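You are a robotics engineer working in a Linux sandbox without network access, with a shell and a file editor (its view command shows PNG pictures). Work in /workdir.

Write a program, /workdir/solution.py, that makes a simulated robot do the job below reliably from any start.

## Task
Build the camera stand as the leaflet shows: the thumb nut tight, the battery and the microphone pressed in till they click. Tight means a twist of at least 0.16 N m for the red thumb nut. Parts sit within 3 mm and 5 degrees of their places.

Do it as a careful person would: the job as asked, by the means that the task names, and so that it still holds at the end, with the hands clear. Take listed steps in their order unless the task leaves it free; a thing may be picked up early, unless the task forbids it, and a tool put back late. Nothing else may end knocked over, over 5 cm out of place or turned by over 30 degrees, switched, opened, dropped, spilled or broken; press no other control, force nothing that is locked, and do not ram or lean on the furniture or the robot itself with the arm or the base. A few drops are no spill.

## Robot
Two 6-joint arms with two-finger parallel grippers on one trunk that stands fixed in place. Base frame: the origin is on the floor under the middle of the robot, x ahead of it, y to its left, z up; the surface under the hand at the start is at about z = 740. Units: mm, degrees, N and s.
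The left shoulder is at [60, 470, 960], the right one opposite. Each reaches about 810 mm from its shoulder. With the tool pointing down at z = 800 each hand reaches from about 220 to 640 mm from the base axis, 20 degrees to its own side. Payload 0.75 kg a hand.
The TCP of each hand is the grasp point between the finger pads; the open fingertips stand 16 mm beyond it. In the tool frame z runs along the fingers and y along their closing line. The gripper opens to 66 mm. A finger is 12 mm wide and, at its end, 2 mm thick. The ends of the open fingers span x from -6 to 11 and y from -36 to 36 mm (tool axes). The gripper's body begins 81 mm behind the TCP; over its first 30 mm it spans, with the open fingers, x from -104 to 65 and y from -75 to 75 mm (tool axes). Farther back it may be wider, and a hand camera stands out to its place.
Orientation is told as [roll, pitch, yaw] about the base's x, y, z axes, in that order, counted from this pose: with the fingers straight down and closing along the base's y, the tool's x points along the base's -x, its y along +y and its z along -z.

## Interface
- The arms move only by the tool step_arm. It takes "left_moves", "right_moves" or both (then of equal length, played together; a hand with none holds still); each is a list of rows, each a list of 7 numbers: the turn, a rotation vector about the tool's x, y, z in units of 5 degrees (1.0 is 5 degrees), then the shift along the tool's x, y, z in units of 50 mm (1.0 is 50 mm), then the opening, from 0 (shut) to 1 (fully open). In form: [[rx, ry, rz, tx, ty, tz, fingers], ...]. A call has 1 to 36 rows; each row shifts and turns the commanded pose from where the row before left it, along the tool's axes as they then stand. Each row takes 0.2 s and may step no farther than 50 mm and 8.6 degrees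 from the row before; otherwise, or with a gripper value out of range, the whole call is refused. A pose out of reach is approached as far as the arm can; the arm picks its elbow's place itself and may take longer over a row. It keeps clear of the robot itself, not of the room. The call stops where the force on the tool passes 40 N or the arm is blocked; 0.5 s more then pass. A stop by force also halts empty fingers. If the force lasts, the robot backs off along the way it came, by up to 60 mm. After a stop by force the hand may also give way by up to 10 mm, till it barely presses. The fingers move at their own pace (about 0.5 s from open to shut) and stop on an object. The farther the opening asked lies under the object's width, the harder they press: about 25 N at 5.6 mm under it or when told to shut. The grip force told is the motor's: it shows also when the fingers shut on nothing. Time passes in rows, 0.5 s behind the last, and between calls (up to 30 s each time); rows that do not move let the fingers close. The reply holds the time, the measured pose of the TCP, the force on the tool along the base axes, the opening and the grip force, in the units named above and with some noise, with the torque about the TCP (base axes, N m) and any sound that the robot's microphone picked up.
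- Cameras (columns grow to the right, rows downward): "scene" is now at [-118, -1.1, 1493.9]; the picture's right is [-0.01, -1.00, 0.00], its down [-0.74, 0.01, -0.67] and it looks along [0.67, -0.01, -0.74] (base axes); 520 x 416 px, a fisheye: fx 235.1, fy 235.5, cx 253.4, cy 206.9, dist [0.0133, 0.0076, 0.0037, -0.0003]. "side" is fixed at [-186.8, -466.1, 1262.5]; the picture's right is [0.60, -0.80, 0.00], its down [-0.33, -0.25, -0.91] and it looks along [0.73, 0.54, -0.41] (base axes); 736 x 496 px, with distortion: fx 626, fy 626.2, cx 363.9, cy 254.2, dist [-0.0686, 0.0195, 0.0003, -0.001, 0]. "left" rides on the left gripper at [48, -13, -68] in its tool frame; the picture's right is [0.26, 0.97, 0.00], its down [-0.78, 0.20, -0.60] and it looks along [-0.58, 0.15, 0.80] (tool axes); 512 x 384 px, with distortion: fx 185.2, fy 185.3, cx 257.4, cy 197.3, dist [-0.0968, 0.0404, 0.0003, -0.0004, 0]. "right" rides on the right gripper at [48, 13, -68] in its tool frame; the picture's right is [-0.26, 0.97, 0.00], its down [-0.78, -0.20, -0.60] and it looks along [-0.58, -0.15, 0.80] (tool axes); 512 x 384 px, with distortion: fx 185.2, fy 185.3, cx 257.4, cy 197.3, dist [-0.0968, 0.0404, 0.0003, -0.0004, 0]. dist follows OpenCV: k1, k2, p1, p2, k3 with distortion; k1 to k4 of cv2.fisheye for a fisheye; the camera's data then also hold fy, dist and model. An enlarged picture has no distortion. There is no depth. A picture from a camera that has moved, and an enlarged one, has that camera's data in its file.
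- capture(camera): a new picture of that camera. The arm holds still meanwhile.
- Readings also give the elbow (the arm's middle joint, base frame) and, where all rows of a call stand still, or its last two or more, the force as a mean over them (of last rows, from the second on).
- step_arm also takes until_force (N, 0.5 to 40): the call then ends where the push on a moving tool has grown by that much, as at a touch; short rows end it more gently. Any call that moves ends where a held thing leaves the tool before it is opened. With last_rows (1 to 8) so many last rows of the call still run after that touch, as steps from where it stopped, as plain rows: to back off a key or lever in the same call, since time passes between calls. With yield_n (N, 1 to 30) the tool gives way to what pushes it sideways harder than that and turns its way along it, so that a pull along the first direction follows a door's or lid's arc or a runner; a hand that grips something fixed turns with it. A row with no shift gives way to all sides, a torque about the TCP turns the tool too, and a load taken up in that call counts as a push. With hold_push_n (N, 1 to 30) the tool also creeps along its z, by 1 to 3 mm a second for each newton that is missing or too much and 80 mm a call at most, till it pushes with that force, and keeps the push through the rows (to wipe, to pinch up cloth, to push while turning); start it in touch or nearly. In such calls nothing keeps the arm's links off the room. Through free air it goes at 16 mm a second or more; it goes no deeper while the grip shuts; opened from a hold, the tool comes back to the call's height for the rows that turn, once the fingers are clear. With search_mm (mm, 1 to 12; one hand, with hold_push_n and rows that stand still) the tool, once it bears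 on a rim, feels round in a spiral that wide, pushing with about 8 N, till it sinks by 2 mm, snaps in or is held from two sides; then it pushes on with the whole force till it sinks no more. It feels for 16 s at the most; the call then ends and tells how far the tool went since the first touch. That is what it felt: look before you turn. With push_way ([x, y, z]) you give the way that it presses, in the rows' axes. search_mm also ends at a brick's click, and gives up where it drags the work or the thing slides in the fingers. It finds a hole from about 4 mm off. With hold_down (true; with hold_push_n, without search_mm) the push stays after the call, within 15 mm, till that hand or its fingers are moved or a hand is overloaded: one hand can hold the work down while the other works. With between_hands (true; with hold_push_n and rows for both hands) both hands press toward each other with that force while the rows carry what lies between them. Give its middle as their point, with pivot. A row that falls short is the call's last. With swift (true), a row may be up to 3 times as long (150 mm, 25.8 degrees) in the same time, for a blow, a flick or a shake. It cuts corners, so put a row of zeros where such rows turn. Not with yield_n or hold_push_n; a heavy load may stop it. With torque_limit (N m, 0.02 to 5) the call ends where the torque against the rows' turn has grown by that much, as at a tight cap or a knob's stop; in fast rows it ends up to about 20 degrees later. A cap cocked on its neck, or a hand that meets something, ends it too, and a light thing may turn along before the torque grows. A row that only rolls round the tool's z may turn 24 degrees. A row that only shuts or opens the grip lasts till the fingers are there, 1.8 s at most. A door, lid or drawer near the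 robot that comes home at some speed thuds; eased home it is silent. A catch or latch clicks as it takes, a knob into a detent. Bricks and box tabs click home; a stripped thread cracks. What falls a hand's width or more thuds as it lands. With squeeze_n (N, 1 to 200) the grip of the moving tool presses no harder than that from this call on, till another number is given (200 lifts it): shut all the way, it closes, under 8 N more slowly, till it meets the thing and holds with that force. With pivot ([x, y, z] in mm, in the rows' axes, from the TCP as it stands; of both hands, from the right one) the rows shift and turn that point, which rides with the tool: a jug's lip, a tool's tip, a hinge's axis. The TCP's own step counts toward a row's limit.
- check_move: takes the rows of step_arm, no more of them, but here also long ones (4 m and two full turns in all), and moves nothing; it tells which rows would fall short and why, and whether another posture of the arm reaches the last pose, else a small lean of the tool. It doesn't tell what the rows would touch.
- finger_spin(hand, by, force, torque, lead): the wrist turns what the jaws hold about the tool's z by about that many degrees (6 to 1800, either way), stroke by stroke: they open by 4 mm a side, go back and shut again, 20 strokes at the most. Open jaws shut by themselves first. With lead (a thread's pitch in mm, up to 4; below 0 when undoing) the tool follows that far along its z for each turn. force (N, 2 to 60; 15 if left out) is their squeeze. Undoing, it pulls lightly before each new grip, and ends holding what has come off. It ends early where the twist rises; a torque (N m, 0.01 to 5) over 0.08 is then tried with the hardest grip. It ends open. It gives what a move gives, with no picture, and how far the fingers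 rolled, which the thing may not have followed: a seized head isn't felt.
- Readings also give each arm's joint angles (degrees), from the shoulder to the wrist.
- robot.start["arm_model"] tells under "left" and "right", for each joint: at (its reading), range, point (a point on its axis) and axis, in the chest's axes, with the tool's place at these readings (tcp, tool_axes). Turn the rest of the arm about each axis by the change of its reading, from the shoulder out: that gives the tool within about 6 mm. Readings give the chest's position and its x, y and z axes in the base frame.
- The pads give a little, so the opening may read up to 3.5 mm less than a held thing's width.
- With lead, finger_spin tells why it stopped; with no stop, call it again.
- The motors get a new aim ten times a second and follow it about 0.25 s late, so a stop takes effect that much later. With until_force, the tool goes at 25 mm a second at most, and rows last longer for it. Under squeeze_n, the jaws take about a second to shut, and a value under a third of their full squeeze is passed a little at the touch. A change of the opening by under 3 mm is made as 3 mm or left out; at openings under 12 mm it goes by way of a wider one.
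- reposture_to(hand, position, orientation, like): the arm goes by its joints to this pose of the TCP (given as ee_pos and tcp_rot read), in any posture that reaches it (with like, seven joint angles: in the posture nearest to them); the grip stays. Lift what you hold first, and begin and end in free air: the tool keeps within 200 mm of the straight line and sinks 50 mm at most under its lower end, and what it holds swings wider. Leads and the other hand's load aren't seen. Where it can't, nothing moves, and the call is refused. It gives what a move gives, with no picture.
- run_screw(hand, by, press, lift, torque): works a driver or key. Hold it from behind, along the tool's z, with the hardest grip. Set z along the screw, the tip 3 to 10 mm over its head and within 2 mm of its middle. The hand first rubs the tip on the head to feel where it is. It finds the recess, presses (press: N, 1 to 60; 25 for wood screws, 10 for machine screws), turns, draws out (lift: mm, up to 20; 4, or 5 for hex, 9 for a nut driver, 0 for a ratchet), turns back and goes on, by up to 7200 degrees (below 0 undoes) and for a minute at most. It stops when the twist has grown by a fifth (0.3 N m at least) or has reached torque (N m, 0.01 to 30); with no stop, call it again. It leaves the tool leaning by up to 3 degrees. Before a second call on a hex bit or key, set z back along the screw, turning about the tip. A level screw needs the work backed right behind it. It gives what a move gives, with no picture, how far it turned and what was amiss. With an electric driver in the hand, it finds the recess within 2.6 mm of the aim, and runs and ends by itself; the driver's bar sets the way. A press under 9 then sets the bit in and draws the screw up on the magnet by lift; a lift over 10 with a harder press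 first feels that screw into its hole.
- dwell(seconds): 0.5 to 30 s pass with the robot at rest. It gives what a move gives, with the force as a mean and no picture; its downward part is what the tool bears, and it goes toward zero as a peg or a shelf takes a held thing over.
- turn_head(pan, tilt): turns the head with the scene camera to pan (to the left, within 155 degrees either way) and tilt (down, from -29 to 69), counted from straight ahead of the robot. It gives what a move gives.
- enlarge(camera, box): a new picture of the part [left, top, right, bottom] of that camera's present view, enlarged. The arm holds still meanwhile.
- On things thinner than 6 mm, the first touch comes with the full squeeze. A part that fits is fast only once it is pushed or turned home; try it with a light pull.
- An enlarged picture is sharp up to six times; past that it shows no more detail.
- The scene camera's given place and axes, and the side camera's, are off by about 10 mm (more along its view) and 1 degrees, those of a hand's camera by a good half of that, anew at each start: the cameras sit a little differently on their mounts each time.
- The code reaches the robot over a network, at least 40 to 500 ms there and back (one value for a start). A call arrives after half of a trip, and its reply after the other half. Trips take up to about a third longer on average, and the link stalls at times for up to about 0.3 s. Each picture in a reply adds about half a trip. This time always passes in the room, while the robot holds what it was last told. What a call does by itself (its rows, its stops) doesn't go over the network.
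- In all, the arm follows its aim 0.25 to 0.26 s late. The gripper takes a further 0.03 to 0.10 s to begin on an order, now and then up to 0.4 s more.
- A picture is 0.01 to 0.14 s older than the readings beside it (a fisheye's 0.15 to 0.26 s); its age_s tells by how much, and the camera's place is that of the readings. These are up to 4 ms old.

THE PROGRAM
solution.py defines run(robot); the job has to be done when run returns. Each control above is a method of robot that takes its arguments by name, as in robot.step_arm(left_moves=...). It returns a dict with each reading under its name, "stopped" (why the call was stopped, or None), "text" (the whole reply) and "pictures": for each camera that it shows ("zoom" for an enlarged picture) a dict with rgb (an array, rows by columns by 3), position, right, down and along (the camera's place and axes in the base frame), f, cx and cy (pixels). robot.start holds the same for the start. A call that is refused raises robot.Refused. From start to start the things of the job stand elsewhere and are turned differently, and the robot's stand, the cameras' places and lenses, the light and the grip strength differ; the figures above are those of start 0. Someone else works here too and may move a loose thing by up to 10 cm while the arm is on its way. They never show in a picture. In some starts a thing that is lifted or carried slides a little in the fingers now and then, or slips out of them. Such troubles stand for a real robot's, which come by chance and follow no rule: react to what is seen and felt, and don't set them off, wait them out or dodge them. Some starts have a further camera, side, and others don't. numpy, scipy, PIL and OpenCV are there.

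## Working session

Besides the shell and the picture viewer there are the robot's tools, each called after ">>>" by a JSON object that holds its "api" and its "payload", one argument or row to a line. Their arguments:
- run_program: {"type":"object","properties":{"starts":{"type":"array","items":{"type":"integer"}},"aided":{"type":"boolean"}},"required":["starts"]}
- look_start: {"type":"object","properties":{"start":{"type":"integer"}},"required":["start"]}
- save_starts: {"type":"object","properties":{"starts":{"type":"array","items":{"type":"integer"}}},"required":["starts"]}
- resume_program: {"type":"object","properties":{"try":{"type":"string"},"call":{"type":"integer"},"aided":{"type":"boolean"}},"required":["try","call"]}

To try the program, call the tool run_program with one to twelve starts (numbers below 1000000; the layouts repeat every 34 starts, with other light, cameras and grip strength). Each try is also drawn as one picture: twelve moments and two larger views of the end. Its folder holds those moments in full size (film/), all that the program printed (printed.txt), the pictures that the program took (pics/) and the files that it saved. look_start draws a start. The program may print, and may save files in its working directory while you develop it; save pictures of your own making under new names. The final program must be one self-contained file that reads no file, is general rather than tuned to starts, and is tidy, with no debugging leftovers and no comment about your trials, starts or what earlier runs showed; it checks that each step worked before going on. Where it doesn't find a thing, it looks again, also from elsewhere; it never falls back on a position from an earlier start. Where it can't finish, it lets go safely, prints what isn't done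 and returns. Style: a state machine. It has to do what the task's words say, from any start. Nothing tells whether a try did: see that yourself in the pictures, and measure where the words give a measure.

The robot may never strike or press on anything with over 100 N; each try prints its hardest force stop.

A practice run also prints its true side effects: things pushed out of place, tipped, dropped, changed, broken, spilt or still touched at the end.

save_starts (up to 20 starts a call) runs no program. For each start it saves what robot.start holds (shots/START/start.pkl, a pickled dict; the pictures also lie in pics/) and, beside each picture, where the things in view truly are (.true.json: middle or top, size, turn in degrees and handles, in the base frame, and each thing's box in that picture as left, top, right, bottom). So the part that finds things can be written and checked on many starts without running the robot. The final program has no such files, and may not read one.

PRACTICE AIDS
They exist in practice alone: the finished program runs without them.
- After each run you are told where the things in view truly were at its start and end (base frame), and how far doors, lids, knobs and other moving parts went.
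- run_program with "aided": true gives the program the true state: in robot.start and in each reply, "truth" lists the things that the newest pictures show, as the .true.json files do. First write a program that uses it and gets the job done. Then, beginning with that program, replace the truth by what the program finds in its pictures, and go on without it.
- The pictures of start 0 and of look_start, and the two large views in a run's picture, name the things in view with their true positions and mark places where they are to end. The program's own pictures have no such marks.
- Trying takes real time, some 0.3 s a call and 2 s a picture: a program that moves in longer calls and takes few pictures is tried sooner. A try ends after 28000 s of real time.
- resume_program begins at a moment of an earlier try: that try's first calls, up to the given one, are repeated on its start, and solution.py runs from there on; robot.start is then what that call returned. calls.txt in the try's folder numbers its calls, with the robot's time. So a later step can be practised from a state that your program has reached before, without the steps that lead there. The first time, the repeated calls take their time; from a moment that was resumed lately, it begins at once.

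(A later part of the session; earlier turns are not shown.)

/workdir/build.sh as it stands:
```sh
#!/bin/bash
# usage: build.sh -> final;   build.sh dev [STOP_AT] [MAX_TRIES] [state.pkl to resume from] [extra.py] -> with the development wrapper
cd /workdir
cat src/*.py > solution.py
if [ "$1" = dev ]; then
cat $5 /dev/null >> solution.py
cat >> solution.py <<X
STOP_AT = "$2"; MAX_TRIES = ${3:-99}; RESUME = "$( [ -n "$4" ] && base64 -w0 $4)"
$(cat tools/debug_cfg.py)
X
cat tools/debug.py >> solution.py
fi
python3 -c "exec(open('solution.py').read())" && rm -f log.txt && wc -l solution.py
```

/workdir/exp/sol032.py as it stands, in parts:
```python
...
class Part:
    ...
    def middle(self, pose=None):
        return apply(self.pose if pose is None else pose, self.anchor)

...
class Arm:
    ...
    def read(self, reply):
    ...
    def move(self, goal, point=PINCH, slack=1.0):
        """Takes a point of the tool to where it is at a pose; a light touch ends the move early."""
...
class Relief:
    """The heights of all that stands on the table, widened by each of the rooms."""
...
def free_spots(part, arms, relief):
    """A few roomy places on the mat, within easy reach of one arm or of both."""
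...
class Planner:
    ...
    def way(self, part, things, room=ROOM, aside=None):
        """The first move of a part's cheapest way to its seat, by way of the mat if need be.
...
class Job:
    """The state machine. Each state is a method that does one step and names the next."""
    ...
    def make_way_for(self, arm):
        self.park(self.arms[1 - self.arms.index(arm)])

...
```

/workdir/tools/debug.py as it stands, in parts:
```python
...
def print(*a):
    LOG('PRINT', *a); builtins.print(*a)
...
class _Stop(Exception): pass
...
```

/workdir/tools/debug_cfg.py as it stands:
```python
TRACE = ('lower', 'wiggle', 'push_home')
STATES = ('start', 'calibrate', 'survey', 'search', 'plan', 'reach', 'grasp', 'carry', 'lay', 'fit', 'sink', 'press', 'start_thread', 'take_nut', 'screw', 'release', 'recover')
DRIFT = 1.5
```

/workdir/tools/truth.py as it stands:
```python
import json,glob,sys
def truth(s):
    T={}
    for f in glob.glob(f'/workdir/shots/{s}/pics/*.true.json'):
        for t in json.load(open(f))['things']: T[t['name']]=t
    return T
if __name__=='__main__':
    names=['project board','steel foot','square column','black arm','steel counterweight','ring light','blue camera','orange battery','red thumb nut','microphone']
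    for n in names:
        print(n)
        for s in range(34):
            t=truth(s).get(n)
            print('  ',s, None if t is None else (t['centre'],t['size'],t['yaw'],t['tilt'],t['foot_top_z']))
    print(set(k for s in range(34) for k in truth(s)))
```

```bash
cd /workdir && python3 - <<'X'
exec(open('tools/truth.py').read())
import numpy as np
t=truth(13); print(t)
X
```

```text
project board
   0 ([523.0, 10.0, 759.0], [790.0, 300.0, 39.0], -90.0, 0, [740.0, 779.0])
   1 ([523.0, 110.0, 759.0], [790.0, 300.0, 39.0], -90.0, 0, [740.0, 779.0])
   2 ([473.0, 10.0, 759.0], [790.0, 300.0, 39.0], -90.0, 0, [740.0, 779.0])
   3 ([473.0, 110.0, 759.0], [790.0, 300.0, 39.0], -90.0, 0, [740.0, 779.0])
   4 ([473.0, 10.0, 759.0], [790.0, 300.0, 39.0], -90.0, 0, [740.0, 779.0])
   5 ([473.0, 160.0, 759.0], [790.0, 300.0, 39.0], -90.0, 0, [740.0, 779.0])
   6 ([523.0, -40.0, 759.0], [790.0, 300.0, 39.0], -90.0, 0, [740.0, 779.0])
   7 ([523.0, 10.0, 759.0], [790.0, 300.0, 39.0], -90.0, 0, [740.0, 779.0])
   8 ([473.0, 110.0, 759.0], [790.0, 300.0, 39.0], -90.0, 0, [740.0, 779.0])
   9 ([523.0, 110.0, 759.0], [790.0, 300.0, 39.0], -90.0, 0, [740.0, 779.0])
   10 ([473.0, 60.0, 759.0], [790.0, 300.0, 39.0], -90.0, 0, [740.0, 779.0])
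   11 ([473.0, 110.0, 759.0], [790.0, 300.0, 39.0], -90.0, 0, [740.0, 779.0])
   12 ([473.0, 110.0, 759.0], [790.0, 300.0, 39.0], -90.0, 0, [740.0, 779.0])
   13 ([473.0, 60.0, 759.0], [790.0, 300.0, 39.0], -90.0, 0, [740.0, 779.0])
   14 ([523.0, 10.0, 759.0], [790.0, 300.0, 39.0], -90.0, 0, [740.0, 779.0])
   15 ([523.0, 60.0, 759.0], [790.0, 300.0, 39.0], -90.0, 0, [740.0, 779.0])
   16 ([523.0, 60.0, 759.0], [790.0, 300.0, 39.0], -90.0, 0, [740.0, 779.0])
   17 ([523.0, 60.0, 759.0], [790.0, 300.0, 39.0], -90.0, 0, [740.0, 779.0])
   18 ([523.0, 10.0, 759.0], [790.0, 300.0, 39.0], -90.0, 0, [740.0, 779.0])
   19 ([473.0, -40.0, 759.0], [790.0, 300.0, 39.0], -90.0, 0, [740.0, 779.0])
   20 ([523.0, 160.0, 759.0], [790.0, 300.0, 39.0], -90.0, 0, [740.0, 779.0])
   21 ([473.0, -40.0, 759.0], [790.0, 300.0, 39.0], -90.0, 0, [740.0, 779.0])
   22 ([473.0, 60.0, 759.0], [790.0, 300.0, 39.0], -90.0, 0, [740.0, 779.0])
   23 ([523.0, 60.0, 759.0], [790.0, 300.0, 39.0], -90.0, 0, [740.0, 779.0])
   24 ([473.0, -40.0, 759.0], [790.0, 300.0, 39.0], -90.0, 0, [740.0, 779.0])
   25 ([473.0, 110.0, 759.0], [790.0, 300.0, 39.0], -90.0, 0, [740.0, 779.0])
   26 ([473.0, 160.0, 759.0], [790.0, 300.0, 39.0], -90.0, 0, [740.0, 779.0])
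   27 ([473.0, 110.0, 759.0], [790.0, 300.0, 39.0], -90.0, 0, [740.0, 779.0])
   28 ([473.0, 160.0, 759.0], [790.0, 300.0, 39.0], -90.0, 0, [740.0, 779.0])
   29 ([473.0, 60.0, 759.0], [790.0, 300.0, 39.0], -90.0, 0, [740.0, 779.0])
   30 ([473.0, 110.0, 759.0], [790.0, 300.0, 39.0], -90.0, 0, [740.0, 779.0])
   31 ([423.0, 10.0, 759.0], [790.0, 300.0, 39.0], -90.0, 0, [740.0, 779.0])
   32 ([473.0, 60.0, 759.0], [790.0, 300.0, 39.0], -90.0, 0, [740.0, 779.0])
   33 ([573.0, 110.0, 759.0], [790.0, 300.0, 39.0], -90.0, 0, [740.0, 779.0])
steel foot
   0 ([518.0, 13.0, 771.0], [255.0, 136.0, 44.0], -90.0, 0, [749.0, 793.0])
   1 ([518.0, 113.0, 771.0], [255.0, 136.0, 44.0], -90.0, 0, [749.0, 793.0])
   2 ([468.0, 13.0, 771.0], [255.0, 136.0, 44.0], -90.0, 0, [749.0, 793.0])
   3 ([468.0, 113.0, 771.0], [255.0, 136.0, 44.0], -90.0, 0, [749.0, 793.0])
   4 ([468.0, 13.0, 771.0], [255.0, 136.0, 44.0], -90.0, 0, [749.0, 793.0])
   5 ([468.0, 163.0, 771.0], [255.0, 136.0, 44.0], -90.0, 0, [749.0, 793.0])
   6 ([518.0, -37.0, 771.0], [255.0, 136.0, 44.0], -90.0, 0, [749.0, 793.0])
   7 ([518.0, 13.0, 771.0], [255.0, 136.0, 44.0], -90.0, 0, [749.0, 793.0])
   8 ([468.0, 113.0, 771.0], [255.0, 136.0, 44.0], -90.0, 0, [749.0, 793.0])
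   9 ([518.0, 113.0, 771.0], [255.0, 136.0, 44.0], -90.0, 0, [749.0, 793.0])
   10 ([468.0, 63.0, 771.0], [255.0, 136.0, 44.0], -90.0, 0, [749.0, 793.0])
   11 ([468.0, 113.0, 771.0], [255.0, 136.0, 44.0], -90.0, 0, [749.0, 793.0])
   12 ([468.0, 113.0, 771.0], [255.0, 136.0, 44.0], -90.0, 0, [749.0, 793.0])
   13 ([468.0, 63.0, 771.0], [255.0, 136.0, 44.0], -90.0, 0, [749.0, 793.0])
   14 ([518.0, 13.0, 771.0], [255.0, 136.0, 44.0], -90.0, 0, [749.0, 793.0])
   15 ([518.0, 63.0, 771.0], [255.0, 136.0, 44.0], -90.0, 0, [749.0, 793.0])
   16 ([518.0, 63.0, 771.0], [255.0, 136.0, 44.0], -90.0, 0, [749.0, 793.0])
   17 ([518.0, 63.0, 771.0], [255.0, 136.0, 44.0], -90.0, 0, [749.0, 793.0])
   18 ([518.0, 13.0, 771.0], [255.0, 136.0, 44.0], -90.0, 0, [749.0, 793.0])
   19 ([468.0, -37.0, 771.0], [255.0, 136.0, 44.0], -90.0, 0, [749.0, 793.0])
   20 ([518.0, 163.0, 771.0], [255.0, 136.0, 44.0], -90.0, 0, [749.0, 793.0])
   21 ([468.0, -37.0, 771.0], [255.0, 136.0, 44.0], -90.0, 0, [749.0, 793.0])
   22 ([468.0, 63.0, 771.0], [255.0, 136.0, 44.0], -90.0, 0, [749.0, 793.0])
   23 ([518.0, 63.0, 771.0], [255.0, 136.0, 44.0], -90.0, 0, [749.0, 793.0])
   24 ([468.0, -37.0, 771.0], [255.0, 136.0, 44.0], -90.0, 0, [749.0, 793.0])
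   25 ([468.0, 113.0, 771.0], [255.0, 136.0, 44.0], -90.0, 0, [749.0, 793.0])
   26 ([468.0, 163.0, 771.0], [255.0, 136.0, 44.0], -90.0, 0, [749.0, 793.0])
   27 ([468.0, 113.0, 771.0], [255.0, 136.0, 44.0], -90.0, 0, [749.0, 793.0])
   28 ([468.0, 163.0, 771.0], [255.0, 136.0, 44.0], -90.0, 0, [749.0, 793.0])
   29 ([468.0, 63.0, 771.0], [255.0, 136.0, 44.0], -90.0, 0, [749.0, 793.0])
   30 ([468.0, 113.0, 771.0], [255.0, 136.0, 44.0], -90.0, 0, [749.0, 793.0])
   31 ([418.0, 13.0, 771.0], [255.0, 136.0, 44.0], -90.0, 0, [749.0, 793.0])
   32 ([468.0, 63.0, 771.0], [255.0, 136.0, 44.0], -90.0, 0, [749.0, 793.0])
   33 ([568.0, 113.0, 771.0], [255.0, 136.0, 44.0], -90.0, 0, [749.0, 793.0])
square column
   0 ([598.0, 372.0, 836.0], [20.0, 20.0, 174.0], -90.0, 0, [749.0, 923.0])
   1 ([598.0, 472.0, 836.0], [20.0, 20.0, 174.0], -90.0, 0, [749.0, 923.0])
   2 ([548.0, 372.0, 836.0], [20.0, 20.0, 174.0], -90.0, 0, [749.0, 923.0])
   3 ([548.0, 472.0, 836.0], [20.0, 20.0, 174.0], -90.0, 0, [749.0, 923.0])
   4 ([548.0, 372.0, 836.0], [20.0, 20.0, 174.0], -90.0, 0, [749.0, 923.0])
   5 ([548.0, 522.0, 836.0], [20.0, 20.0, 174.0], -90.0, 0, [749.0, 923.0])
   6 ([598.0, 322.0, 836.0], [20.0, 20.0, 174.0], -90.0, 0, [749.0, 923.0])
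   7 ([598.0, 372.0, 836.0], [20.0, 20.0, 174.0], -90.0, 0, [749.0, 923.0])
   8 ([548.0, 472.0, 836.0], [20.0, 20.0, 174.0], -90.0, 0, [749.0, 923.0])
   9 ([598.0, 472.0, 836.0], [20.0, 20.0, 174.0], -90.0, 0, [749.0, 923.0])
   10 ([548.0, 422.0, 836.0], [20.0, 20.0, 174.0], -90.0, 0, [749.0, 923.0])
   11 ([548.0, 472.0, 836.0], [20.0, 20.0, 174.0], -90.0, 0, [749.0, 923.0])
   12 ([548.0, 472.0, 836.0], [20.0, 20.0, 174.0], -90.0, 0, [749.0, 923.0])
   13 ([548.0, 422.0, 836.0], [20.0, 20.0, 174.0], -90.0, 0, [749.0, 923.0])
   14 ([598.0, 372.0, 836.0], [20.0, 20.0, 174.0], -90.0, 0, [749.0, 923.0])
   15 ([598.0, 422.0, 836.0], [20.0, 20.0, 174.0], -90.0, 0, [749.0, 923.0])
   16 ([598.0, 422.0, 836.0], [20.0, 20.0, 174.0], -90.0, 0, [749.0, 923.0])
   17 ([598.0, 422.0, 836.0], [20.0, 20.0, 174.0], -90.0, 0, [749.0, 923.0])
   18 ([598.0, 372.0, 836.0], [20.0, 20.0, 174.0], -90.0, 0, [749.0, 923.0])
   19 ([548.0, 322.0, 836.0], [20.0, 20.0, 174.0], -90.0, 0, [749.0, 923.0])
   20 ([598.0, 522.0, 836.0], [20.0, 20.0, 174.0], -90.0, 0, [749.0, 923.0])
   21 ([548.0, 322.0, 836.0], [20.0, 20.0, 174.0], -90.0, 0, [749.0, 923.0])
   22 ([548.0, 422.0, 836.0], [20.0, 20.0, 174.0], -90.0, 0, [749.0, 923.0])
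   23 ([598.0, 422.0, 836.0], [20.0, 20.0, 174.0], -90.0, 0, [749.0, 923.0])
   24 ([548.0, 322.0, 836.0], [20.0, 20.0, 174.0], -90.0, 0, [749.0, 923.0])
   25 ([548.0, 472.0, 836.0], [20.0, 20.0, 174.0], -90.0, 0, [749.0, 923.0])
   26 ([548.0, 522.0, 836.0], [20.0, 20.0, 174.0], -90.0, 0, [749.0, 923.0])
   27 ([548.0, 472.0, 836.0], [20.0, 20.0, 174.0], -90.0, 0, [749.0, 923.0])
   28 ([548.0, 522.0, 836.0], [20.0, 20.0, 174.0], -90.0, 0, [749.0, 923.0])
   29 ([548.0, 422.0, 836.0], [20.0, 20.0, 174.0], -90.0, 0, [749.0, 923.0])
   30 ([548.0, 472.0, 836.0], [20.0, 20.0, 174.0], -90.0, 0, [749.0, 923.0])
   31 ([498.0, 372.0, 836.0], [20.0, 20.0, 174.0], -90.0, 0, [749.0, 923.0])
   32 ([548.0, 422.0, 836.0], [20.0, 20.0, 174.0], -90.0, 0, [749.0, 923.0])
   33 ([648.0, 472.0, 836.0], [20.0, 20.0, 174.0], -90.0, 0, [749.0, 923.0])
black arm
   0 ([521.0, 245.0, 767.0], [257.0, 138.0, 37.0], 0.0, 0, [749.0, 786.0])
   1 ([521.0, 345.0, 767.0], [257.0, 138.0, 37.0], 0.0, 0, [749.0, 786.0])
   2 ([471.0, 245.0, 767.0], [257.0, 138.0, 37.0], 0.0, 0, [749.0, 786.0])
   3 ([471.0, 345.0, 767.0], [257.0, 138.0, 37.0], 0.0, 0, [749.0, 786.0])
   4 ([471.0, 245.0, 767.0], [257.0, 138.0, 37.0], 0.0, 0, [749.0, 786.0])
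   5 ([471.0, 395.0, 767.0], [257.0, 138.0, 37.0], 0.0, 0, [749.0, 786.0])
   6 ([521.0, 195.0, 767.0], [257.0, 138.0, 37.0], 0.0, 0, [749.0, 786.0])
   7 ([423.0, 315.0, 767.0], [257.0, 138.0, 37.0], -94.0, 0, [749.0, 786.0])
   8 ([471.0, 345.0, 767.0], [257.0, 138.0, 37.0], 0.0, 0, [749.0, 786.0])
   9 ([521.0, 345.0, 767.0], [257.0, 138.0, 37.0], 0.0, 0, [749.0, 786.0])
   10 ([471.0, 295.0, 767.0], [257.0, 138.0, 37.0], 0.0, 0, [749.0, 786.0])
   11 ([401.0, 361.0, 767.0], [257.0, 138.0, 37.0], -173.0, 0, [749.0, 786.0])
   12 ([414.0, 359.0, 767.0], [257.0, 138.0, 37.0], 7.0, 0, [749.0, 786.0])
   13 ([387.0, 316.0, 767.0], [257.0, 138.0, 37.0], 178.0, 0, [749.0, 786.0])
   14 ([521.0, 245.0, 767.0], [257.0, 138.0, 37.0], 0.0, 0, [749.0, 786.0])
   15 ([521.0, 295.0, 767.0], [257.0, 138.0, 37.0], 0.0, 0, [749.0, 786.0])
   16 ([521.0, 295.0, 767.0], [257.0, 138.0, 37.0], 0.0, 0, [749.0, 786.0])
   17 ([521.0, 295.0, 767.0], [257.0, 138.0, 37.0], 0.0, 0, [749.0, 786.0])
   18 ([476.0, 259.0, 767.0], [257.0, 138.0, 37.0], 180.0, 0, [749.0, 786.0])
   19 ([471.0, 195.0, 767.0], [257.0, 138.0, 37.0], 0.0, 0, [749.0, 786.0])
   20 ([414.0, 524.0, 767.0], [257.0, 138.0, 37.0], 128.0, 0, [749.0, 786.0])
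   21 ([356.0, 259.0, 767.0], [257.0, 138.0, 37.0], -107.0, 0, [749.0, 786.0])
   22 ([386.0, 450.0, 767.0], [257.0, 138.0, 37.0], -119.0, 0, [749.0, 786.0])
   23 ([440.0, 520.0, 764.0], [257.0, 138.0, 37.0], -89.0, 3, [740.0, 789.0])
   24 ([418.0, 286.0, 767.0], [257.0, 138.0, 37.0], -90.0, 0, [749.0, 786.0])
   25 ([368.0, 460.0, 767.0], [257.0, 138.0, 37.0], -95.0, 0, [749.0, 786.0])
   26 ([424.0, 522.0, 767.0], [257.0, 138.0, 37.0], -89.0, 0, [749.0, 786.0])
   27 ([347.0, 477.0, 767.0], [257.0, 138.0, 37.0], 90.0, 0, [749.0, 786.0])
   28 ([471.0, 395.0, 767.0], [257.0, 138.0, 37.0], 0.0, 0, [749.0, 786.0])
   29 ([471.0, 295.0, 767.0], [257.0, 138.0, 37.0], 0.0, 0, [749.0, 786.0])
   30 ([348.0, 438.0, 767.0], [257.0, 138.0, 37.0], -100.0, 0, [749.0, 786.0])
   31 ([421.0, 245.0, 767.0], [257.0, 138.0, 37.0], 0.0, 0, [749.0, 786.0])
   32 ([471.0, 295.0, 767.0], [257.0, 138.0, 37.0], 0.0, 0, [749.0, 786.0])
   33 ([571.0, 345.0, 767.0], [257.0, 138.0, 37.0], 0.0, 0, [749.0, 786.0])
steel counterweight
   0 ([411.0, -259.0, 761.0], [38.0, 38.0, 24.0], -30.0, 0, [749.0, 773.0])
   1 ([356.0, -323.0, 752.0], [38.0, 38.0, 24.0], 2.0, 0, [740.0, 764.0])
   2 ([462.0, -397.0, 757.0], [38.0, 38.0, 24.0], 53.0, 19, [738.0, 777.0])
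   3 ([527.0, -310.0, 752.0], [38.0, 38.0, 24.0], 17.0, 0, [740.0, 764.0])
   4 ([572.0, -428.0, 752.0], [38.0, 38.0, 24.0], -169.0, 0, [740.0, 764.0])
   5 ([554.0, -248.0, 757.0], [38.0, 38.0, 24.0], -76.0, 18, [739.0, 776.0])
   6 ([408.0, -445.0, 758.0], [38.0, 38.0, 24.0], 135.0, 21, [737.0, 779.0])
   7 ([378.0, -277.0, 761.0], [38.0, 38.0, 24.0], 13.0, 0, [749.0, 773.0])
   8 ([313.0, -136.0, 758.0], [38.0, 38.0, 24.0], -45.0, 21, [737.0, 779.0])
   9 ([526.0, -302.0, 757.0], [38.0, 38.0, 24.0], 105.0, 15, [739.0, 774.0])
   10 ([291.0, -281.0, 752.0], [38.0, 38.0, 24.0], 129.0, 0, [740.0, 764.0])
   11 ([499.0, -262.0, 761.0], [38.0, 38.0, 24.0], 148.0, 0, [749.0, 773.0])
   12 ([400.0, -279.0, 761.0], [38.0, 38.0, 24.0], -27.0, 0, [749.0, 773.0])
   13 ([512.0, -412.0, 752.0], [38.0, 38.0, 24.0], -118.0, 0, [740.0, 764.0])
   14 ([450.0, -321.0, 761.0], [38.0, 38.0, 24.0], -131.0, 0, [749.0, 773.0])
   15 ([590.0, -375.0, 752.0], [38.0, 38.0, 24.0], -45.0, 0, [740.0, 764.0])
   16 ([474.0, -202.0, 761.0], [38.0, 38.0, 24.0], -54.0, 0, [749.0, 773.0])
   17 ([378.0, -64.0, 761.0], [38.0, 38.0, 24.0], 125.0, 0, [749.0, 773.0])
   18 ([724.0, -323.0, 752.0], [38.0, 38.0, 24.0], 86.0, 0, [740.0, 764.0])
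   19 ([289.0, -317.0, 752.0], [38.0, 38.0, 24.0], 180.0, 0, [740.0, 764.0])
   20 ([499.0, -20.0, 761.0], [38.0, 38.0, 24.0], 98.0, 0, [749.0, 773.0])
   21 ([400.0, -314.0, 761.0], [38.0, 38.0, 24.0], 155.0, 0, [749.0, 773.0])
   22 ([569.0, -349.0, 757.0], [38.0, 38.0, 24.0], 39.0, 17, [738.0, 777.0])
   23 ([563.0, -415.0, 752.0], [38.0, 38.0, 24.0], 23.0, 0, [740.0, 764.0])
   24 ([338.0, -226.0, 761.0], [38.0, 38.0, 24.0], 83.0, 0, [749.0, 773.0])
   25 ([454.0, -338.0, 752.0], [38.0, 38.0, 24.0], 106.0, 0, [740.0, 764.0])
   26 ([289.0, -32.0, 752.0], [38.0, 38.0, 24.0], -173.0, 0, [740.0, 764.0])
   27 ([293.0, -72.0, 752.0], [38.0, 38.0, 24.0], -12.0, 0, [740.0, 764.0])
   28 ([532.0, -232.0, 761.0], [38.0, 38.0, 24.0], 107.0, 0, [749.0, 773.0])
   29 ([397.0, -343.0, 759.0], [38.0, 38.0, 24.0], 8.0, 24, [739.0, 778.0])
   30 ([311.0, -113.0, 758.0], [38.0, 38.0, 24.0], -107.0, 19, [738.0, 777.0])
   31 ([314.0, -442.0, 752.0], [38.0, 38.0, 24.0], -31.0, 0, [740.0, 764.0])
   32 ([626.0, -336.0, 759.0], [38.0, 38.0, 24.0], 174.0, 24, [737.0, 780.0])
   33 ([425.0, -22.0, 761.0], [38.0, 38.0, 24.0], -50.0, 0, [749.0, 773.0])
ring light
   0 ([562.0, -237.0, 758.0], [128.0, 128.0, 18.0], -85.0, 0, [749.0, 767.0])
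   1 ([632.0, -235.0, 758.0], [128.0, 128.0, 18.0], -24.0, 0, [749.0, 767.0])
   2 ([643.0, -328.0, 756.0], [128.0, 128.0, 18.0], -8.0, 6, [739.0, 773.0])
   3 ([535.0, -115.0, 758.0], [128.0, 128.0, 18.0], -90.0, 0, [749.0, 767.0])
   4 ([456.0, -269.0, 758.0], [128.0, 128.0, 18.0], 83.0, 0, [749.0, 767.0])
   5 ([639.0, -138.0, 756.0], [128.0, 128.0, 18.0], 86.0, 7, [740.0, 773.0])
   6 ([585.0, -265.0, 758.0], [128.0, 128.0, 18.0], -90.0, 0, [749.0, 767.0])
   7 ([591.0, -197.0, 758.0], [128.0, 128.0, 18.0], -84.0, 0, [749.0, 767.0])
   8 ([535.0, -115.0, 758.0], [128.0, 128.0, 18.0], -90.0, 0, [749.0, 767.0])
   9 ([585.0, -115.0, 758.0], [128.0, 128.0, 18.0], -90.0, 0, [749.0, 767.0])
   10 ([535.0, -165.0, 758.0], [128.0, 128.0, 18.0], -90.0, 0, [749.0, 767.0])
   11 ([535.0, -115.0, 758.0], [128.0, 128.0, 18.0], -90.0, 0, [749.0, 767.0])
   12 ([535.0, -115.0, 758.0], [128.0, 128.0, 18.0], -90.0, 0, [749.0, 767.0])
   13 ([498.0, -177.0, 758.0], [128.0, 128.0, 18.0], 74.0, 0, [749.0, 767.0])
   14 ([612.0, -212.0, 758.0], [128.0, 128.0, 18.0], -113.0, 0, [749.0, 767.0])
   15 ([531.0, -236.0, 758.0], [128.0, 128.0, 18.0], 51.0, 0, [749.0, 767.0])
   16 ([624.0, -192.0, 758.0], [128.0, 128.0, 18.0], -114.0, 0, [749.0, 767.0])
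   17 ([592.0, -173.0, 758.0], [128.0, 128.0, 18.0], 96.0, 0, [749.0, 767.0])
   18 ([575.0, -224.0, 758.0], [128.0, 128.0, 18.0], -166.0, 0, [749.0, 767.0])
   19 ([535.0, -265.0, 758.0], [128.0, 128.0, 18.0], -90.0, 0, [749.0, 767.0])
   20 ([632.0, -70.0, 758.0], [128.0, 128.0, 18.0], -81.0, 0, [749.0, 767.0])
   21 ([567.0, -280.0, 758.0], [128.0, 128.0, 18.0], -95.0, 0, [749.0, 767.0])
   22 ([524.0, -156.0, 758.0], [128.0, 128.0, 18.0], 2.0, 0, [749.0, 767.0])
   23 ([703.0, -286.0, 755.0], [128.0, 128.0, 18.0], 9.0, 6, [739.0, 771.0])
   24 ([542.0, -296.0, 758.0], [128.0, 128.0, 18.0], 101.0, 0, [749.0, 767.0])
   25 ([535.0, -115.0, 758.0], [128.0, 128.0, 18.0], -90.0, 0, [749.0, 767.0])
   26 ([535.0, -65.0, 758.0], [128.0, 128.0, 18.0], -90.0, 0, [749.0, 767.0])
   27 ([535.0, -115.0, 758.0], [128.0, 128.0, 18.0], -90.0, 0, [749.0, 767.0])
   28 ([543.0, -83.0, 758.0], [128.0, 128.0, 18.0], 25.0, 0, [749.0, 767.0])
   29 ([562.0, -148.0, 758.0], [128.0, 128.0, 18.0], -5.0, 0, [749.0, 767.0])
   30 ([535.0, -115.0, 758.0], [128.0, 128.0, 18.0], -90.0, 0, [749.0, 767.0])
   31 ([485.0, -215.0, 758.0], [128.0, 128.0, 18.0], -90.0, 0, [749.0, 767.0])
   32 ([535.0, -165.0, 758.0], [128.0, 128.0, 18.0], -90.0, 0, [749.0, 767.0])
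   33 ([683.0, -112.0, 758.0], [128.0, 128.0, 18.0], -7.0, 0, [749.0, 767.0])
blue camera
   0 ([339.0, 10.0, 761.0], [60.0, 42.0, 43.0], 144.0, 0, [740.0, 783.0])
   1 ([652.0, 162.0, 770.0], [60.0, 42.0, 43.0], -68.0, 0, [749.0, 792.0])
   2 ([294.0, -56.0, 761.0], [60.0, 42.0, 43.0], -104.0, 54, [732.0, 791.0])
   3 ([269.0, -106.0, 761.0], [60.0, 42.0, 43.0], 82.0, 90, [740.0, 782.0])
   4 ([288.0, -76.0, 761.0], [60.0, 42.0, 43.0], 65.0, 0, [740.0, 783.0])
   5 ([601.0, 187.0, 770.0], [60.0, 42.0, 43.0], -170.0, 0, [749.0, 792.0])
   6 ([377.0, -295.0, 770.0], [60.0, 42.0, 43.0], 58.0, 0, [749.0, 792.0])
   7 ([343.0, 44.0, 761.0], [60.0, 42.0, 43.0], -180.0, 0, [740.0, 783.0])
   8 ([348.0, 105.0, 770.0], [60.0, 42.0, 43.0], -134.0, 0, [749.0, 792.0])
   9 ([548.0, -230.0, 770.0], [60.0, 42.0, 43.0], 12.0, 0, [749.0, 792.0])
   10 ([359.0, -259.0, 770.0], [60.0, 42.0, 43.0], -85.0, 0, [749.0, 792.0])
   11 ([330.0, -339.0, 761.0], [60.0, 42.0, 43.0], 10.0, 90, [740.0, 782.0])
   12 ([300.0, -201.0, 761.0], [60.0, 42.0, 43.0], 167.0, 0, [740.0, 783.0])
   13 ([346.0, 47.0, 770.0], [60.0, 42.0, 43.0], 29.0, 0, [749.0, 792.0])
   14 ([351.0, -129.0, 761.0], [60.0, 42.0, 43.0], -31.0, 0, [740.0, 783.0])
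   15 ([696.0, -329.0, 761.0], [60.0, 42.0, 43.0], 49.0, 0, [740.0, 783.0])
   16 ([356.0, 28.0, 761.0], [60.0, 42.0, 43.0], -179.0, 0, [740.0, 783.0])
   17 ([482.0, -362.0, 761.0], [60.0, 42.0, 43.0], 47.0, 0, [740.0, 783.0])
   18 ([346.0, -77.0, 761.0], [60.0, 42.0, 43.0], 170.0, 0, [740.0, 783.0])
   19 ([589.0, -89.0, 770.0], [60.0, 42.0, 43.0], 121.0, 0, [749.0, 792.0])
   20 ([398.0, 40.0, 770.0], [60.0, 42.0, 43.0], -4.0, 0, [749.0, 792.0])
   21 ([600.0, -90.0, 770.0], [60.0, 42.0, 43.0], 22.0, 0, [749.0, 792.0])
   22 ([294.0, -234.0, 761.0], [60.0, 42.0, 43.0], -76.0, 0, [740.0, 783.0])
   23 ([392.0, -247.0, 770.0], [60.0, 42.0, 43.0], 17.0, 0, [749.0, 792.0])
   24 ([272.0, -87.0, 761.0], [60.0, 42.0, 43.0], -60.0, 90, [740.0, 782.0])
   25 ([294.0, 100.0, 761.0], [60.0, 42.0, 43.0], -66.0, 0, [740.0, 783.0])
   26 ([495.0, -196.0, 770.0], [60.0, 42.0, 43.0], -173.0, 0, [749.0, 792.0])
   27 ([300.0, 116.0, 761.0], [60.0, 42.0, 43.0], 117.0, 0, [740.0, 783.0])
   28 ([292.0, 219.0, 761.0], [60.0, 42.0, 43.0], 173.0, 0, [740.0, 783.0])
   29 ([535.0, -372.0, 761.0], [60.0, 42.0, 43.0], -66.0, 0, [740.0, 783.0])
   30 ([497.0, -230.0, 770.0], [60.0, 42.0, 43.0], -179.0, 0, [749.0, 792.0])
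   31 ([598.0, -357.0, 761.0], [60.0, 42.0, 43.0], 117.0, 0, [740.0, 783.0])
   32 ([365.0, -307.0, 770.0], [60.0, 42.0, 43.0], -14.0, 0, [749.0, 792.0])
   33 ([600.0, -235.0, 770.0], [60.0, 42.0, 43.0], -73.0, 0, [749.0, 792.0])
orange battery
   0 ([427.0, 361.0, 762.0], [26.0, 56.0, 26.0], -17.0, 0, [749.0, 775.0])
   1 ([522.0, 555.0, 753.0], [26.0, 56.0, 26.0], -157.0, 0, [740.0, 766.0])
   2 ([355.0, 366.0, 762.0], [26.0, 56.0, 26.0], -134.0, 0, [749.0, 775.0])
   3 ([350.0, 459.0, 762.0], [26.0, 56.0, 26.0], -116.0, 0, [749.0, 775.0])
   4 ([631.0, 459.0, 753.0], [26.0, 56.0, 26.0], -149.0, 0, [740.0, 766.0])
   5 ([288.0, 340.0, 753.0], [26.0, 56.0, 26.0], -72.0, 0, [740.0, 766.0])
   6 ([530.0, 313.0, 762.0], [26.0, 56.0, 26.0], 77.0, 0, [749.0, 775.0])
   7 ([711.0, 322.0, 753.0], [26.0, 56.0, 26.0], 171.0, 0, [740.0, 766.0])
   8 ([360.0, 481.0, 762.0], [26.0, 56.0, 26.0], 69.0, 0, [749.0, 775.0])
   9 ([349.0, 193.0, 757.0], [26.0, 56.0, 26.0], 21.0, 23, [740.0, 774.0])
   10 ([356.0, 158.0, 762.0], [26.0, 56.0, 26.0], 113.0, 0, [749.0, 775.0])
   11 ([466.0, 524.0, 758.0], [26.0, 56.0, 26.0], -168.0, 12, [740.0, 777.0])
   12 ([663.0, 393.0, 753.0], [26.0, 56.0, 26.0], -83.0, 0, [740.0, 766.0])
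   13 ([463.0, 434.0, 762.0], [26.0, 56.0, 26.0], -136.0, 0, [749.0, 775.0])
   14 ([399.0, 365.0, 762.0], [26.0, 56.0, 26.0], -62.0, 0, [749.0, 775.0])
   15 ([337.0, 216.0, 753.0], [26.0, 56.0, 26.0], 177.0, 0, [740.0, 766.0])
   16 ([368.0, 137.0, 761.0], [26.0, 56.0, 26.0], -136.0, 20, [739.0, 783.0])
   17 ([529.0, 444.0, 762.0], [26.0, 56.0, 26.0], -52.0, 0, [749.0, 775.0])
   18 ([405.0, 144.0, 762.0], [26.0, 56.0, 26.0], 140.0, 0, [749.0, 775.0])
   19 ([665.0, 316.0, 753.0], [26.0, 56.0, 26.0], -9.0, 0, [740.0, 766.0])
   20 ([658.0, 561.0, 761.0], [26.0, 56.0, 26.0], 130.0, 19, [739.0, 782.0])
   21 ([605.0, 313.0, 762.0], [26.0, 56.0, 26.0], 3.0, 0, [749.0, 775.0])
   22 ([291.0, 213.0, 753.0], [26.0, 56.0, 26.0], -13.0, 90, [740.0, 766.0])
   23 ([723.0, 392.0, 753.0], [26.0, 56.0, 26.0], -45.0, 0, [740.0, 766.0])
   24 ([315.0, 50.0, 760.0], [26.0, 56.0, 26.0], 138.0, 17, [740.0, 781.0])
   25 ([339.0, 214.0, 762.0], [26.0, 56.0, 26.0], -160.0, 0, [749.0, 775.0])
   26 ([607.0, 523.0, 762.0], [26.0, 56.0, 26.0], -90.0, 0, [749.0, 775.0])
   27 ([586.0, 571.0, 753.0], [26.0, 56.0, 26.0], -104.0, 0, [740.0, 766.0])
   28 ([432.0, 548.0, 762.0], [26.0, 56.0, 26.0], -117.0, 0, [749.0, 775.0])
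   29 ([617.0, 426.0, 762.0], [26.0, 56.0, 26.0], 64.0, 0, [749.0, 775.0])
   30 ([606.0, 224.0, 762.0], [26.0, 56.0, 26.0], -45.0, 0, [749.0, 775.0])
   31 ([577.0, 360.0, 761.0], [26.0, 56.0, 26.0], 64.0, 18, [740.0, 783.0])
   32 ([294.0, 412.0, 753.0], [26.0, 56.0, 26.0], -178.0, 90, [740.0, 766.0])
   33 ([439.0, 496.0, 762.0], [26.0, 56.0, 26.0], 110.0, 0, [749.0, 775.0])
red thumb nut
   0 ([703.0, -186.0, 747.0], [30.0, 30.0, 15.0], 23.0, 0, [740.0, 755.0])
   1 ([345.0, -257.0, 747.0], [30.0, 30.0, 15.0], -40.0, 0, [740.0, 755.0])
   2 ([471.0, -188.0, 756.0], [30.0, 30.0, 15.0], -112.0, 0, [749.0, 764.0])
   3 ([352.0, -204.0, 756.0], [30.0, 30.0, 15.0], -89.0, 0, [749.0, 764.0])
   4 ([649.0, -290.0, 747.0], [30.0, 30.0, 15.0], 131.0, 0, [740.0, 755.0])
   5 ([296.0, -48.0, 747.0], [30.0, 30.0, 15.0], -169.0, 0, [740.0, 755.0])
   6 ([357.0, -81.0, 747.0], [30.0, 30.0, 15.0], 101.0, 0, [740.0, 755.0])
   7 ([348.0, -339.0, 747.0], [30.0, 30.0, 15.0], 38.0, 0, [740.0, 755.0])
   8 ([504.0, -362.0, 747.0], [30.0, 30.0, 15.0], -24.0, 0, [740.0, 755.0])
   9 ([399.0, 17.0, 756.0], [30.0, 30.0, 15.0], -63.0, 0, [749.0, 764.0])
   10 ([366.0, 71.0, 756.0], [30.0, 30.0, 15.0], -162.0, 0, [749.0, 764.0])
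   11 ([695.0, -192.0, 747.0], [30.0, 30.0, 15.0], 23.0, 0, [740.0, 755.0])
   12 ([512.0, -324.0, 747.0], [30.0, 30.0, 15.0], 178.0, 0, [740.0, 755.0])
   13 ([353.0, -140.0, 756.0], [30.0, 30.0, 15.0], 86.0, 0, [749.0, 764.0])
   14 ([476.0, -384.0, 756.0], [30.0, 30.0, 15.0], 95.0, 0, [749.0, 764.0])
   15 ([343.0, 9.0, 747.0], [30.0, 30.0, 15.0], 125.0, 0, [740.0, 755.0])
   16 ([375.0, -120.0, 756.0], [30.0, 30.0, 15.0], 158.0, 0, [749.0, 764.0])
   17 ([560.0, -396.0, 747.0], [30.0, 30.0, 15.0], -173.0, 0, [740.0, 755.0])
   18 ([350.0, -239.0, 747.0], [30.0, 30.0, 15.0], 10.0, 0, [740.0, 755.0])
   19 ([288.0, -125.0, 747.0], [30.0, 30.0, 15.0], -69.0, 0, [740.0, 755.0])
   20 ([571.0, -287.0, 747.0], [30.0, 30.0, 15.0], -97.0, 0, [740.0, 755.0])
   21 ([282.0, -213.0, 747.0], [30.0, 30.0, 15.0], -170.0, 0, [740.0, 755.0])
   22 ([305.0, 41.0, 747.0], [30.0, 30.0, 15.0], -25.0, 0, [740.0, 755.0])
   23 ([495.0, -366.0, 747.0], [30.0, 30.0, 15.0], 5.0, 0, [740.0, 755.0])
   24 ([428.0, -335.0, 756.0], [30.0, 30.0, 15.0], 162.0, 0, [749.0, 764.0])
   25 ([369.0, -184.0, 756.0], [30.0, 30.0, 15.0], -147.0, 0, [749.0, 764.0])
   26 ([602.0, -219.0, 756.0], [30.0, 30.0, 15.0], 180.0, 0, [749.0, 764.0])
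   27 ([502.0, -267.0, 756.0], [30.0, 30.0, 15.0], -44.0, 0, [749.0, 764.0])
   28 ([341.0, -205.0, 756.0], [30.0, 30.0, 15.0], -122.0, 0, [749.0, 764.0])
   29 ([308.0, -119.0, 747.0], [30.0, 30.0, 15.0], -6.0, 0, [740.0, 755.0])
   30 ([402.0, -167.0, 756.0], [30.0, 30.0, 15.0], 11.0, 0, [749.0, 764.0])
   31 ([369.0, -331.0, 756.0], [30.0, 30.0, 15.0], -45.0, 0, [749.0, 764.0])
   32 ([292.0, -167.0, 747.0], [30.0, 30.0, 15.0], 63.0, 0, [740.0, 755.0])
   33 ([397.0, -174.0, 747.0], [30.0, 30.0, 15.0], 178.0, 0, [740.0, 755.0])
microphone
   0 ([612.0, -89.0, 761.0], [24.0, 24.0, 60.0], 179.0, 90, [749.0, 773.0])
   1 ([419.0, -187.0, 761.0], [24.0, 24.0, 60.0], -177.0, 90, [749.0, 773.0])
   2 ([627.0, -73.0, 756.0], [24.0, 24.0, 60.0], 51.0, 101, [734.0, 779.0])
   3 ([657.0, -209.0, 752.0], [24.0, 24.0, 60.0], 74.0, 90, [735.0, 769.0])
   4 ([617.0, -43.0, 761.0], [24.0, 24.0, 60.0], 64.0, 90, [749.0, 773.0])
   5 ([385.0, -49.0, 770.0], [24.0, 24.0, 60.0], 108.0, 48, [738.0, 802.0])
   6 ([418.0, -378.0, 761.0], [24.0, 24.0, 60.0], -24.0, 90, [749.0, 773.0])
   7 ([628.0, -364.0, 761.0], [24.0, 24.0, 60.0], -5.0, 90, [749.0, 773.0])
   8 ([368.0, -250.0, 761.0], [24.0, 24.0, 60.0], -108.0, 90, [749.0, 773.0])
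   9 ([720.0, -267.0, 752.0], [24.0, 24.0, 60.0], 145.0, 90, [739.0, 765.0])
   10 ([346.0, -193.0, 761.0], [24.0, 24.0, 60.0], 118.0, 90, [749.0, 773.0])
   11 ([341.0, -22.0, 761.0], [24.0, 24.0, 60.0], 71.0, 90, [749.0, 773.0])
   12 ([725.0, -213.0, 752.0], [24.0, 24.0, 60.0], 14.0, 90, [735.0, 769.0])
   13 ([671.0, -341.0, 752.0], [24.0, 24.0, 60.0], 164.0, 90, [735.0, 769.0])
   14 ([678.0, -410.0, 752.0], [24.0, 24.0, 60.0], -107.0, 90, [735.0, 768.0])
   15 ([332.0, -235.0, 752.0], [24.0, 24.0, 60.0], 128.0, 90, [738.0, 766.0])
   16 ([385.0, -275.0, 761.0], [24.0, 24.0, 60.0], -74.0, 90, [749.0, 773.0])
   17 ([654.0, -288.0, 761.0], [24.0, 24.0, 60.0], 171.0, 90, [749.0, 773.0])
   18 ([539.0, -424.0, 752.0], [24.0, 24.0, 60.0], -95.0, 90, [740.0, 764.0])
   19 ([299.0, -249.0, 752.0], [24.0, 24.0, 60.0], -1.0, 90, [740.0, 764.0])
   20 ([365.0, -121.0, 755.0], [24.0, 24.0, 60.0], 132.0, 99, [735.0, 776.0])
   21 ([580.0, -158.0, 761.0], [24.0, 24.0, 60.0], 77.0, 90, [749.0, 773.0])
   22 ([432.0, -305.0, 761.0], [24.0, 24.0, 60.0], -70.0, 90, [749.0, 773.0])
   23 ([639.0, 15.0, 761.0], [24.0, 24.0, 60.0], -64.0, 90, [749.0, 773.0])
   24 ([492.0, -469.0, 752.0], [24.0, 24.0, 60.0], 12.0, 90, [738.0, 766.0])
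   25 ([597.0, -258.0, 761.0], [24.0, 24.0, 60.0], -173.0, 90, [749.0, 773.0])
   26 ([487.0, -277.0, 752.0], [24.0, 24.0, 60.0], -71.0, 90, [740.0, 764.0])
   27 ([350.0, -132.0, 761.0], [24.0, 24.0, 60.0], -134.0, 90, [749.0, 773.0])
   28 ([304.0, -156.0, 752.0], [24.0, 24.0, 60.0], 3.0, 90, [740.0, 764.0])
   29 ([292.0, -305.0, 752.0], [24.0, 24.0, 60.0], 119.0, 90, [740.0, 764.0])
   30 ([643.0, -214.0, 752.0], [24.0, 24.0, 60.0], -9.0, 90, [736.0, 768.0])
   31 ([309.0, -196.0, 761.0], [24.0, 24.0, 60.0], -62.0, 90, [749.0, 773.0])
   32 ([418.0, -193.0, 761.0], [24.0, 24.0, 60.0], 59.0, 90, [749.0, 773.0])
   33 ([517.0, -291.0, 761.0], [24.0, 24.0, 60.0], 138.0, 90, [749.0, 773.0])
{'blue camera', 'steel counterweight', 'square column', 'project board', 'steel foot', 'orange battery', 'ring light', 'leaflet', 'red thumb nut', 'microphone', 'black arm'}
{'square column': {'name': 'square column', 'centre': [548.0, 422.0, 836.0], 'size': [20.0, 20.0, 174.0], 'yaw': -90.0, 'tilt': 0, 'foot_top_z': [749.0, 923.0], 'box': [346, 232, 368, 267]}, 'black arm': {'name': 'black arm', 'centre': [387.0, 316.0, 767.0], 'size': [257.0, 138.0, 37.0], 'yaw': 178.0, 'tilt': 0, 'foot_top_z': [749.0, 786.0], 'box': [291, 35, 386, 185]}, 'steel counterweight': {'name': 'steel counterweight', 'centre': [512.0, -412.0, 752.0], 'size': [38.0, 38.0, 24.0], 'yaw': -118.0, 'tilt': 0, 'foot_top_z': [740.0, 764.0]}, 'ring light': {'name': 'ring light', 'centre': [498.0, -177.0, 758.0], 'size': [128.0, 128.0, 18.0], 'yaw': 74.0, 'tilt': 0, 'foot_top_z': [749.0, 767.0], 'box': [-50, 57, 88, 153]}, 'blue camera': {'name': 'blue camera', 'centre': [346.0, 47.0, 770.0], 'size': [60.0, 42.0, 43.0], 'yaw': 29.0, 'tilt': 0, 'foot_top_z': [749.0, 792.0], 'box': [132, 12, 193, 81]}, 'orange battery':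 {'name': 'orange battery', 'centre': [463.0, 434.0, 762.0], 'size': [26.0, 56.0, 26.0], 'yaw': -136.0, 'tilt': 0, 'foot_top_z': [749.0, 775.0], 'box': [344, 164, 377, 189]}, 'red thumb nut': {'name': 'red thumb nut', 'centre': [353.0, -140.0, 756.0], 'size': [30.0, 30.0, 15.0], 'yaw': 86.0, 'tilt': 0, 'foot_top_z': [749.0, 764.0], 'box': [-63, -59, 21, 13]}, 'microphone': {'name': 'microphone', 'centre': [671.0, -341.0, 752.0], 'size': [24.0, 24.0, 60.0], 'yaw': 164.0, 'tilt': 90, 'foot_top_z': [735.0, 769.0]}, 'steel foot': {'name': 'steel foot', 'centre': [468.0, 63.0, 771.0], 'size': [255.0, 136.0, 44.0], 'yaw': -90.0, 'tilt': 0, 'foot_top_z': [749.0, 793.0], 'box': [96, 69, 257, 179]}, 'project board': {'name': 'project board', 'centre': [473.0, 60.0, 759.0], 'size': [790.0, 300.0, 39.0], 'yaw': -90.0, 'tilt': 0, 'foot_top_z': [740.0, 779.0], 'box': [-268, -196, 423, 223]}}
```

```bash
cd /workdir && cat > exp/cloth.py <<'X'

def _plan(self):
    part = self.part = min((p for p in self.parts[1:] if p.pose is not None and p.name != 'ring light'), key=lambda p: p.middle()[1])
    if part.middle()[1] > -400: raise _Stop()
    self.tries[part] += 1
    things = self.things()
    self.move = self.planner.way(part, things, aside=free_spots(part, self.arms, Relief(things)))
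    self.make_way_for(self.move.arm)
    return self.reach
Job.plan = _plan
_lay = Job.lay
def _lay2(self):
    _lay(self); raise _Stop()
Job.lay = _lay2
X
./build.sh dev none 5 "" exp/cloth.py; cat tools/lg.sh
```

```text
2572 solution.py
#!/bin/bash
# lg.sh run_start  [from-pattern]
grep -v -E "weigh#|survey#|fit#|settle|stroke |at seat|== (reach|grasp|carry|survey|screw|release|sink|fit)" runs/$1/log.txt | cut -c1-${2:-200}
```

>>> {"api": "run_program", "payload": {
  "starts": [115,13,23,8]
}}

```text
start 115: the program ran to its end; ended at 175 s after 69 calls; force stops 0; side effects: none; picture: runs/033_start115/film.png
truly, at the start (base frame, mm): square column middle [548.0, 422.0, 836.0], turned -90.0 degrees; black arm middle [387.0, 316.0, 767.0], turned 178.0 degrees; steel counterweight middle [512.0, -412.0, 752.0], turned -118.0 degrees; ring light middle [498.0, -177.0, 758.0], turned 74.0 degrees; blue camera middle [346.0, 47.0, 770.0], turned 29.0 degrees; orange battery middle [463.0, 434.0, 762.0], turned -136.0 degrees; red thumb nut middle [353.0, -140.0, 756.0], turned 86.0 degrees; microphone middle [671.0, -341.0, 752.0], turned 164.0 degrees; steel foot middle [468.0, 63.0, 771.0], turned -90.0 degrees; project board middle [473.0, 60.0, 759.0], turned -90.0 degrees
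truly, at the end (base frame, mm): square column middle [548.0, 422.0, 836.0], turned -90.0 degrees; black arm middle [387.0, 316.0, 767.0], turned 178.0 degrees; steel counterweight middle [364.0, -48.0, 761.0], turned 169.0 degrees; ring light middle [498.0, -177.0, 758.0], turned 74.0 degrees; blue camera middle [346.0, 47.0, 770.0], turned 29.0 degrees; orange battery middle [463.0, 434.0, 762.0], turned -136.0 degrees; red thumb nut middle [353.0, -140.0, 756.0], turned 86.0 degrees; microphone middle [671.0, -341.0, 752.0], turned 164.0 degrees; steel foot middle [468.0, 63.0, 771.0], turned -90.0 degrees; project board middle [473.0, 60.0, 759.0], turned -90.0 degrees; leaflet middle [802.0, 101.0, 873.0], turned -87.0 degrees
seated ['foot'] tries [0, 0, 0, 0, 0, 1, 0, 0, 0] real 213

start 13: the program ran to its end; ended at 198 s after 67 calls; force stops 0; side effects: none; picture: runs/033_start13/film.png
truly, at the start (base frame, mm): square column middle [548.0, 422.0, 836.0], turned -90.0 degrees; black arm middle [387.0, 316.0, 767.0], turned 178.0 degrees; steel counterweight middle [512.0, -412.0, 752.0], turned -118.0 degrees; ring light middle [498.0, -177.0, 758.0], turned 74.0 degrees; blue camera middle [346.0, 47.0, 770.0], turned 29.0 degrees; orange battery middle [463.0, 434.0, 762.0], turned -136.0 degrees; red thumb nut middle [353.0, -140.0, 756.0], turned 86.0 degrees; microphone middle [671.0, -341.0, 752.0], turned 164.0 degrees; steel foot middle [468.0, 63.0, 771.0], turned -90.0 degrees; project board middle [473.0, 60.0, 759.0], turned -90.0 degrees
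truly, at the end (base frame, mm): square column middle [548.0, 422.0, 836.0], turned -90.0 degrees; black arm middle [387.0, 316.0, 767.0], turned 178.0 degrees; steel counterweight middle [363.0, -49.0, 761.0], turned -162.0 degrees; ring light middle [498.0, -177.0, 758.0], turned 74.0 degrees; blue camera middle [346.0, 47.0, 770.0], turned 29.0 degrees; orange battery middle [463.0, 434.0, 762.0], turned -136.0 degrees; red thumb nut middle [353.0, -140.0, 756.0], turned 86.0 degrees; microphone middle [671.0, -341.0, 752.0], turned 164.0 degrees; steel foot middle [468.0, 63.0, 771.0], turned -90.0 degrees; project board middle [473.0, 60.0, 759.0], turned -90.0 degrees; leaflet middle [802.0, 101.0, 873.0], turned -87.0 degrees
seated ['foot'] tries [0, 0, 0, 0, 0, 1, 0, 0, 0] real 219

start 23: the program ran to its end; ended at 273 s after 94 calls; force stops 0; side effects: none; picture: runs/033_start23/film.png
truly, at the start (base frame, mm): square column middle [598.0, 422.0, 836.0], turned -90.0 degrees; black arm middle [440.0, 520.0, 764.0], turned -89.0 degrees; steel counterweight middle [563.0, -415.0, 752.0], turned 23.0 degrees; ring light middle [703.0, -286.0, 755.0], turned 9.0 degrees; blue camera middle [392.0, -247.0, 770.0], turned 17.0 degrees; orange battery middle [723.0, 392.0, 753.0], turned -45.0 degrees; red thumb nut middle [495.0, -366.0, 747.0], turned 5.0 degrees; microphone middle [639.0, 15.0, 761.0], turned -64.0 degrees; steel foot middle [518.0, 63.0, 771.0], turned -90.0 degrees; project board middle [523.0, 60.0, 759.0], turned -90.0 degrees
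truly, at the end (base frame, mm): square column middle [598.0, 422.0, 836.0], turned -90.0 degrees; black arm middle [440.0, 521.0, 764.0], turned -89.0 degrees; steel counterweight middle [404.0, -8.0, 761.0], turned -16.0 degrees; ring light middle [703.0, -286.0, 755.0], turned 9.0 degrees; blue camera middle [392.0, -247.0, 770.0], turned 17.0 degrees; orange battery middle [723.0, 392.0, 753.0], turned -45.0 degrees; red thumb nut middle [528.0, -450.0, 747.0], turned 13.0 degrees; microphone middle [636.0, 13.0, 761.0], turned -153.0 degrees; steel foot middle [518.0, 63.0, 771.0], turned -90.0 degrees; project board middle [523.0, 60.0, 759.0], turned -90.0 degrees; leaflet middle [828.0, 24.0, 873.0], turned -95.0 degrees; grey two-by-six brick middle [512.0, -93.0, 405.0], turned 92.0 degrees
Setback: the jaws do not hold the counterweight.
seated ['foot'] tries [0, 0, 0, 0, 0, 2, 0, 0, 0] real 284

start 8: the program ran to its end; ended at 177 s after 64 calls; force stops 0; side effects: none; picture: runs/033_start8/film.png
truly, at the start (base frame, mm): square column middle [548.0, 472.0, 836.0], turned -90.0 degrees; black arm middle [471.0, 345.0, 767.0], turned 0.0 degrees; steel counterweight middle [313.0, -136.0, 758.0], turned -45.0 degrees; ring light middle [535.0, -115.0, 758.0], turned -90.0 degrees; blue camera middle [348.0, 105.0, 770.0], turned -134.0 degrees; orange battery middle [360.0, 481.0, 762.0], turned 69.0 degrees; red thumb nut middle [504.0, -362.0, 747.0], turned -24.0 degrees; microphone middle [368.0, -250.0, 761.0], turned -108.0 degrees; steel foot middle [468.0, 113.0, 771.0], turned -90.0 degrees; project board middle [473.0, 110.0, 759.0], turned -90.0 degrees; leaflet middle [802.0, 124.0, 873.0], turned -96.0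 degrees
truly, at the end (base frame, mm): square column middle [548.0, 472.0, 836.0], turned -90.0 degrees; black arm middle [472.0, 345.0, 767.0], turned 0.0 degrees; steel counterweight middle [313.0, -136.0, 758.0], turned -45.0 degrees; ring light middle [535.0, -115.0, 758.0], turned -90.0 degrees; blue camera middle [348.0, 105.0, 770.0], turned -134.0 degrees; orange battery middle [360.0, 481.0, 762.0], turned 69.0 degrees; red thumb nut middle [353.0, 1.0, 756.0], turned -8.0 degrees; microphone middle [365.0, -249.0, 761.0], turned 164.0 degrees; steel foot middle [468.0, 113.0, 771.0], turned -90.0 degrees; project board middle [473.0, 110.0, 759.0], turned -90.0 degrees
seated ['foot'] tries [0, 0, 0, 0, 1, 0, 0, 0, 0] real 204
```

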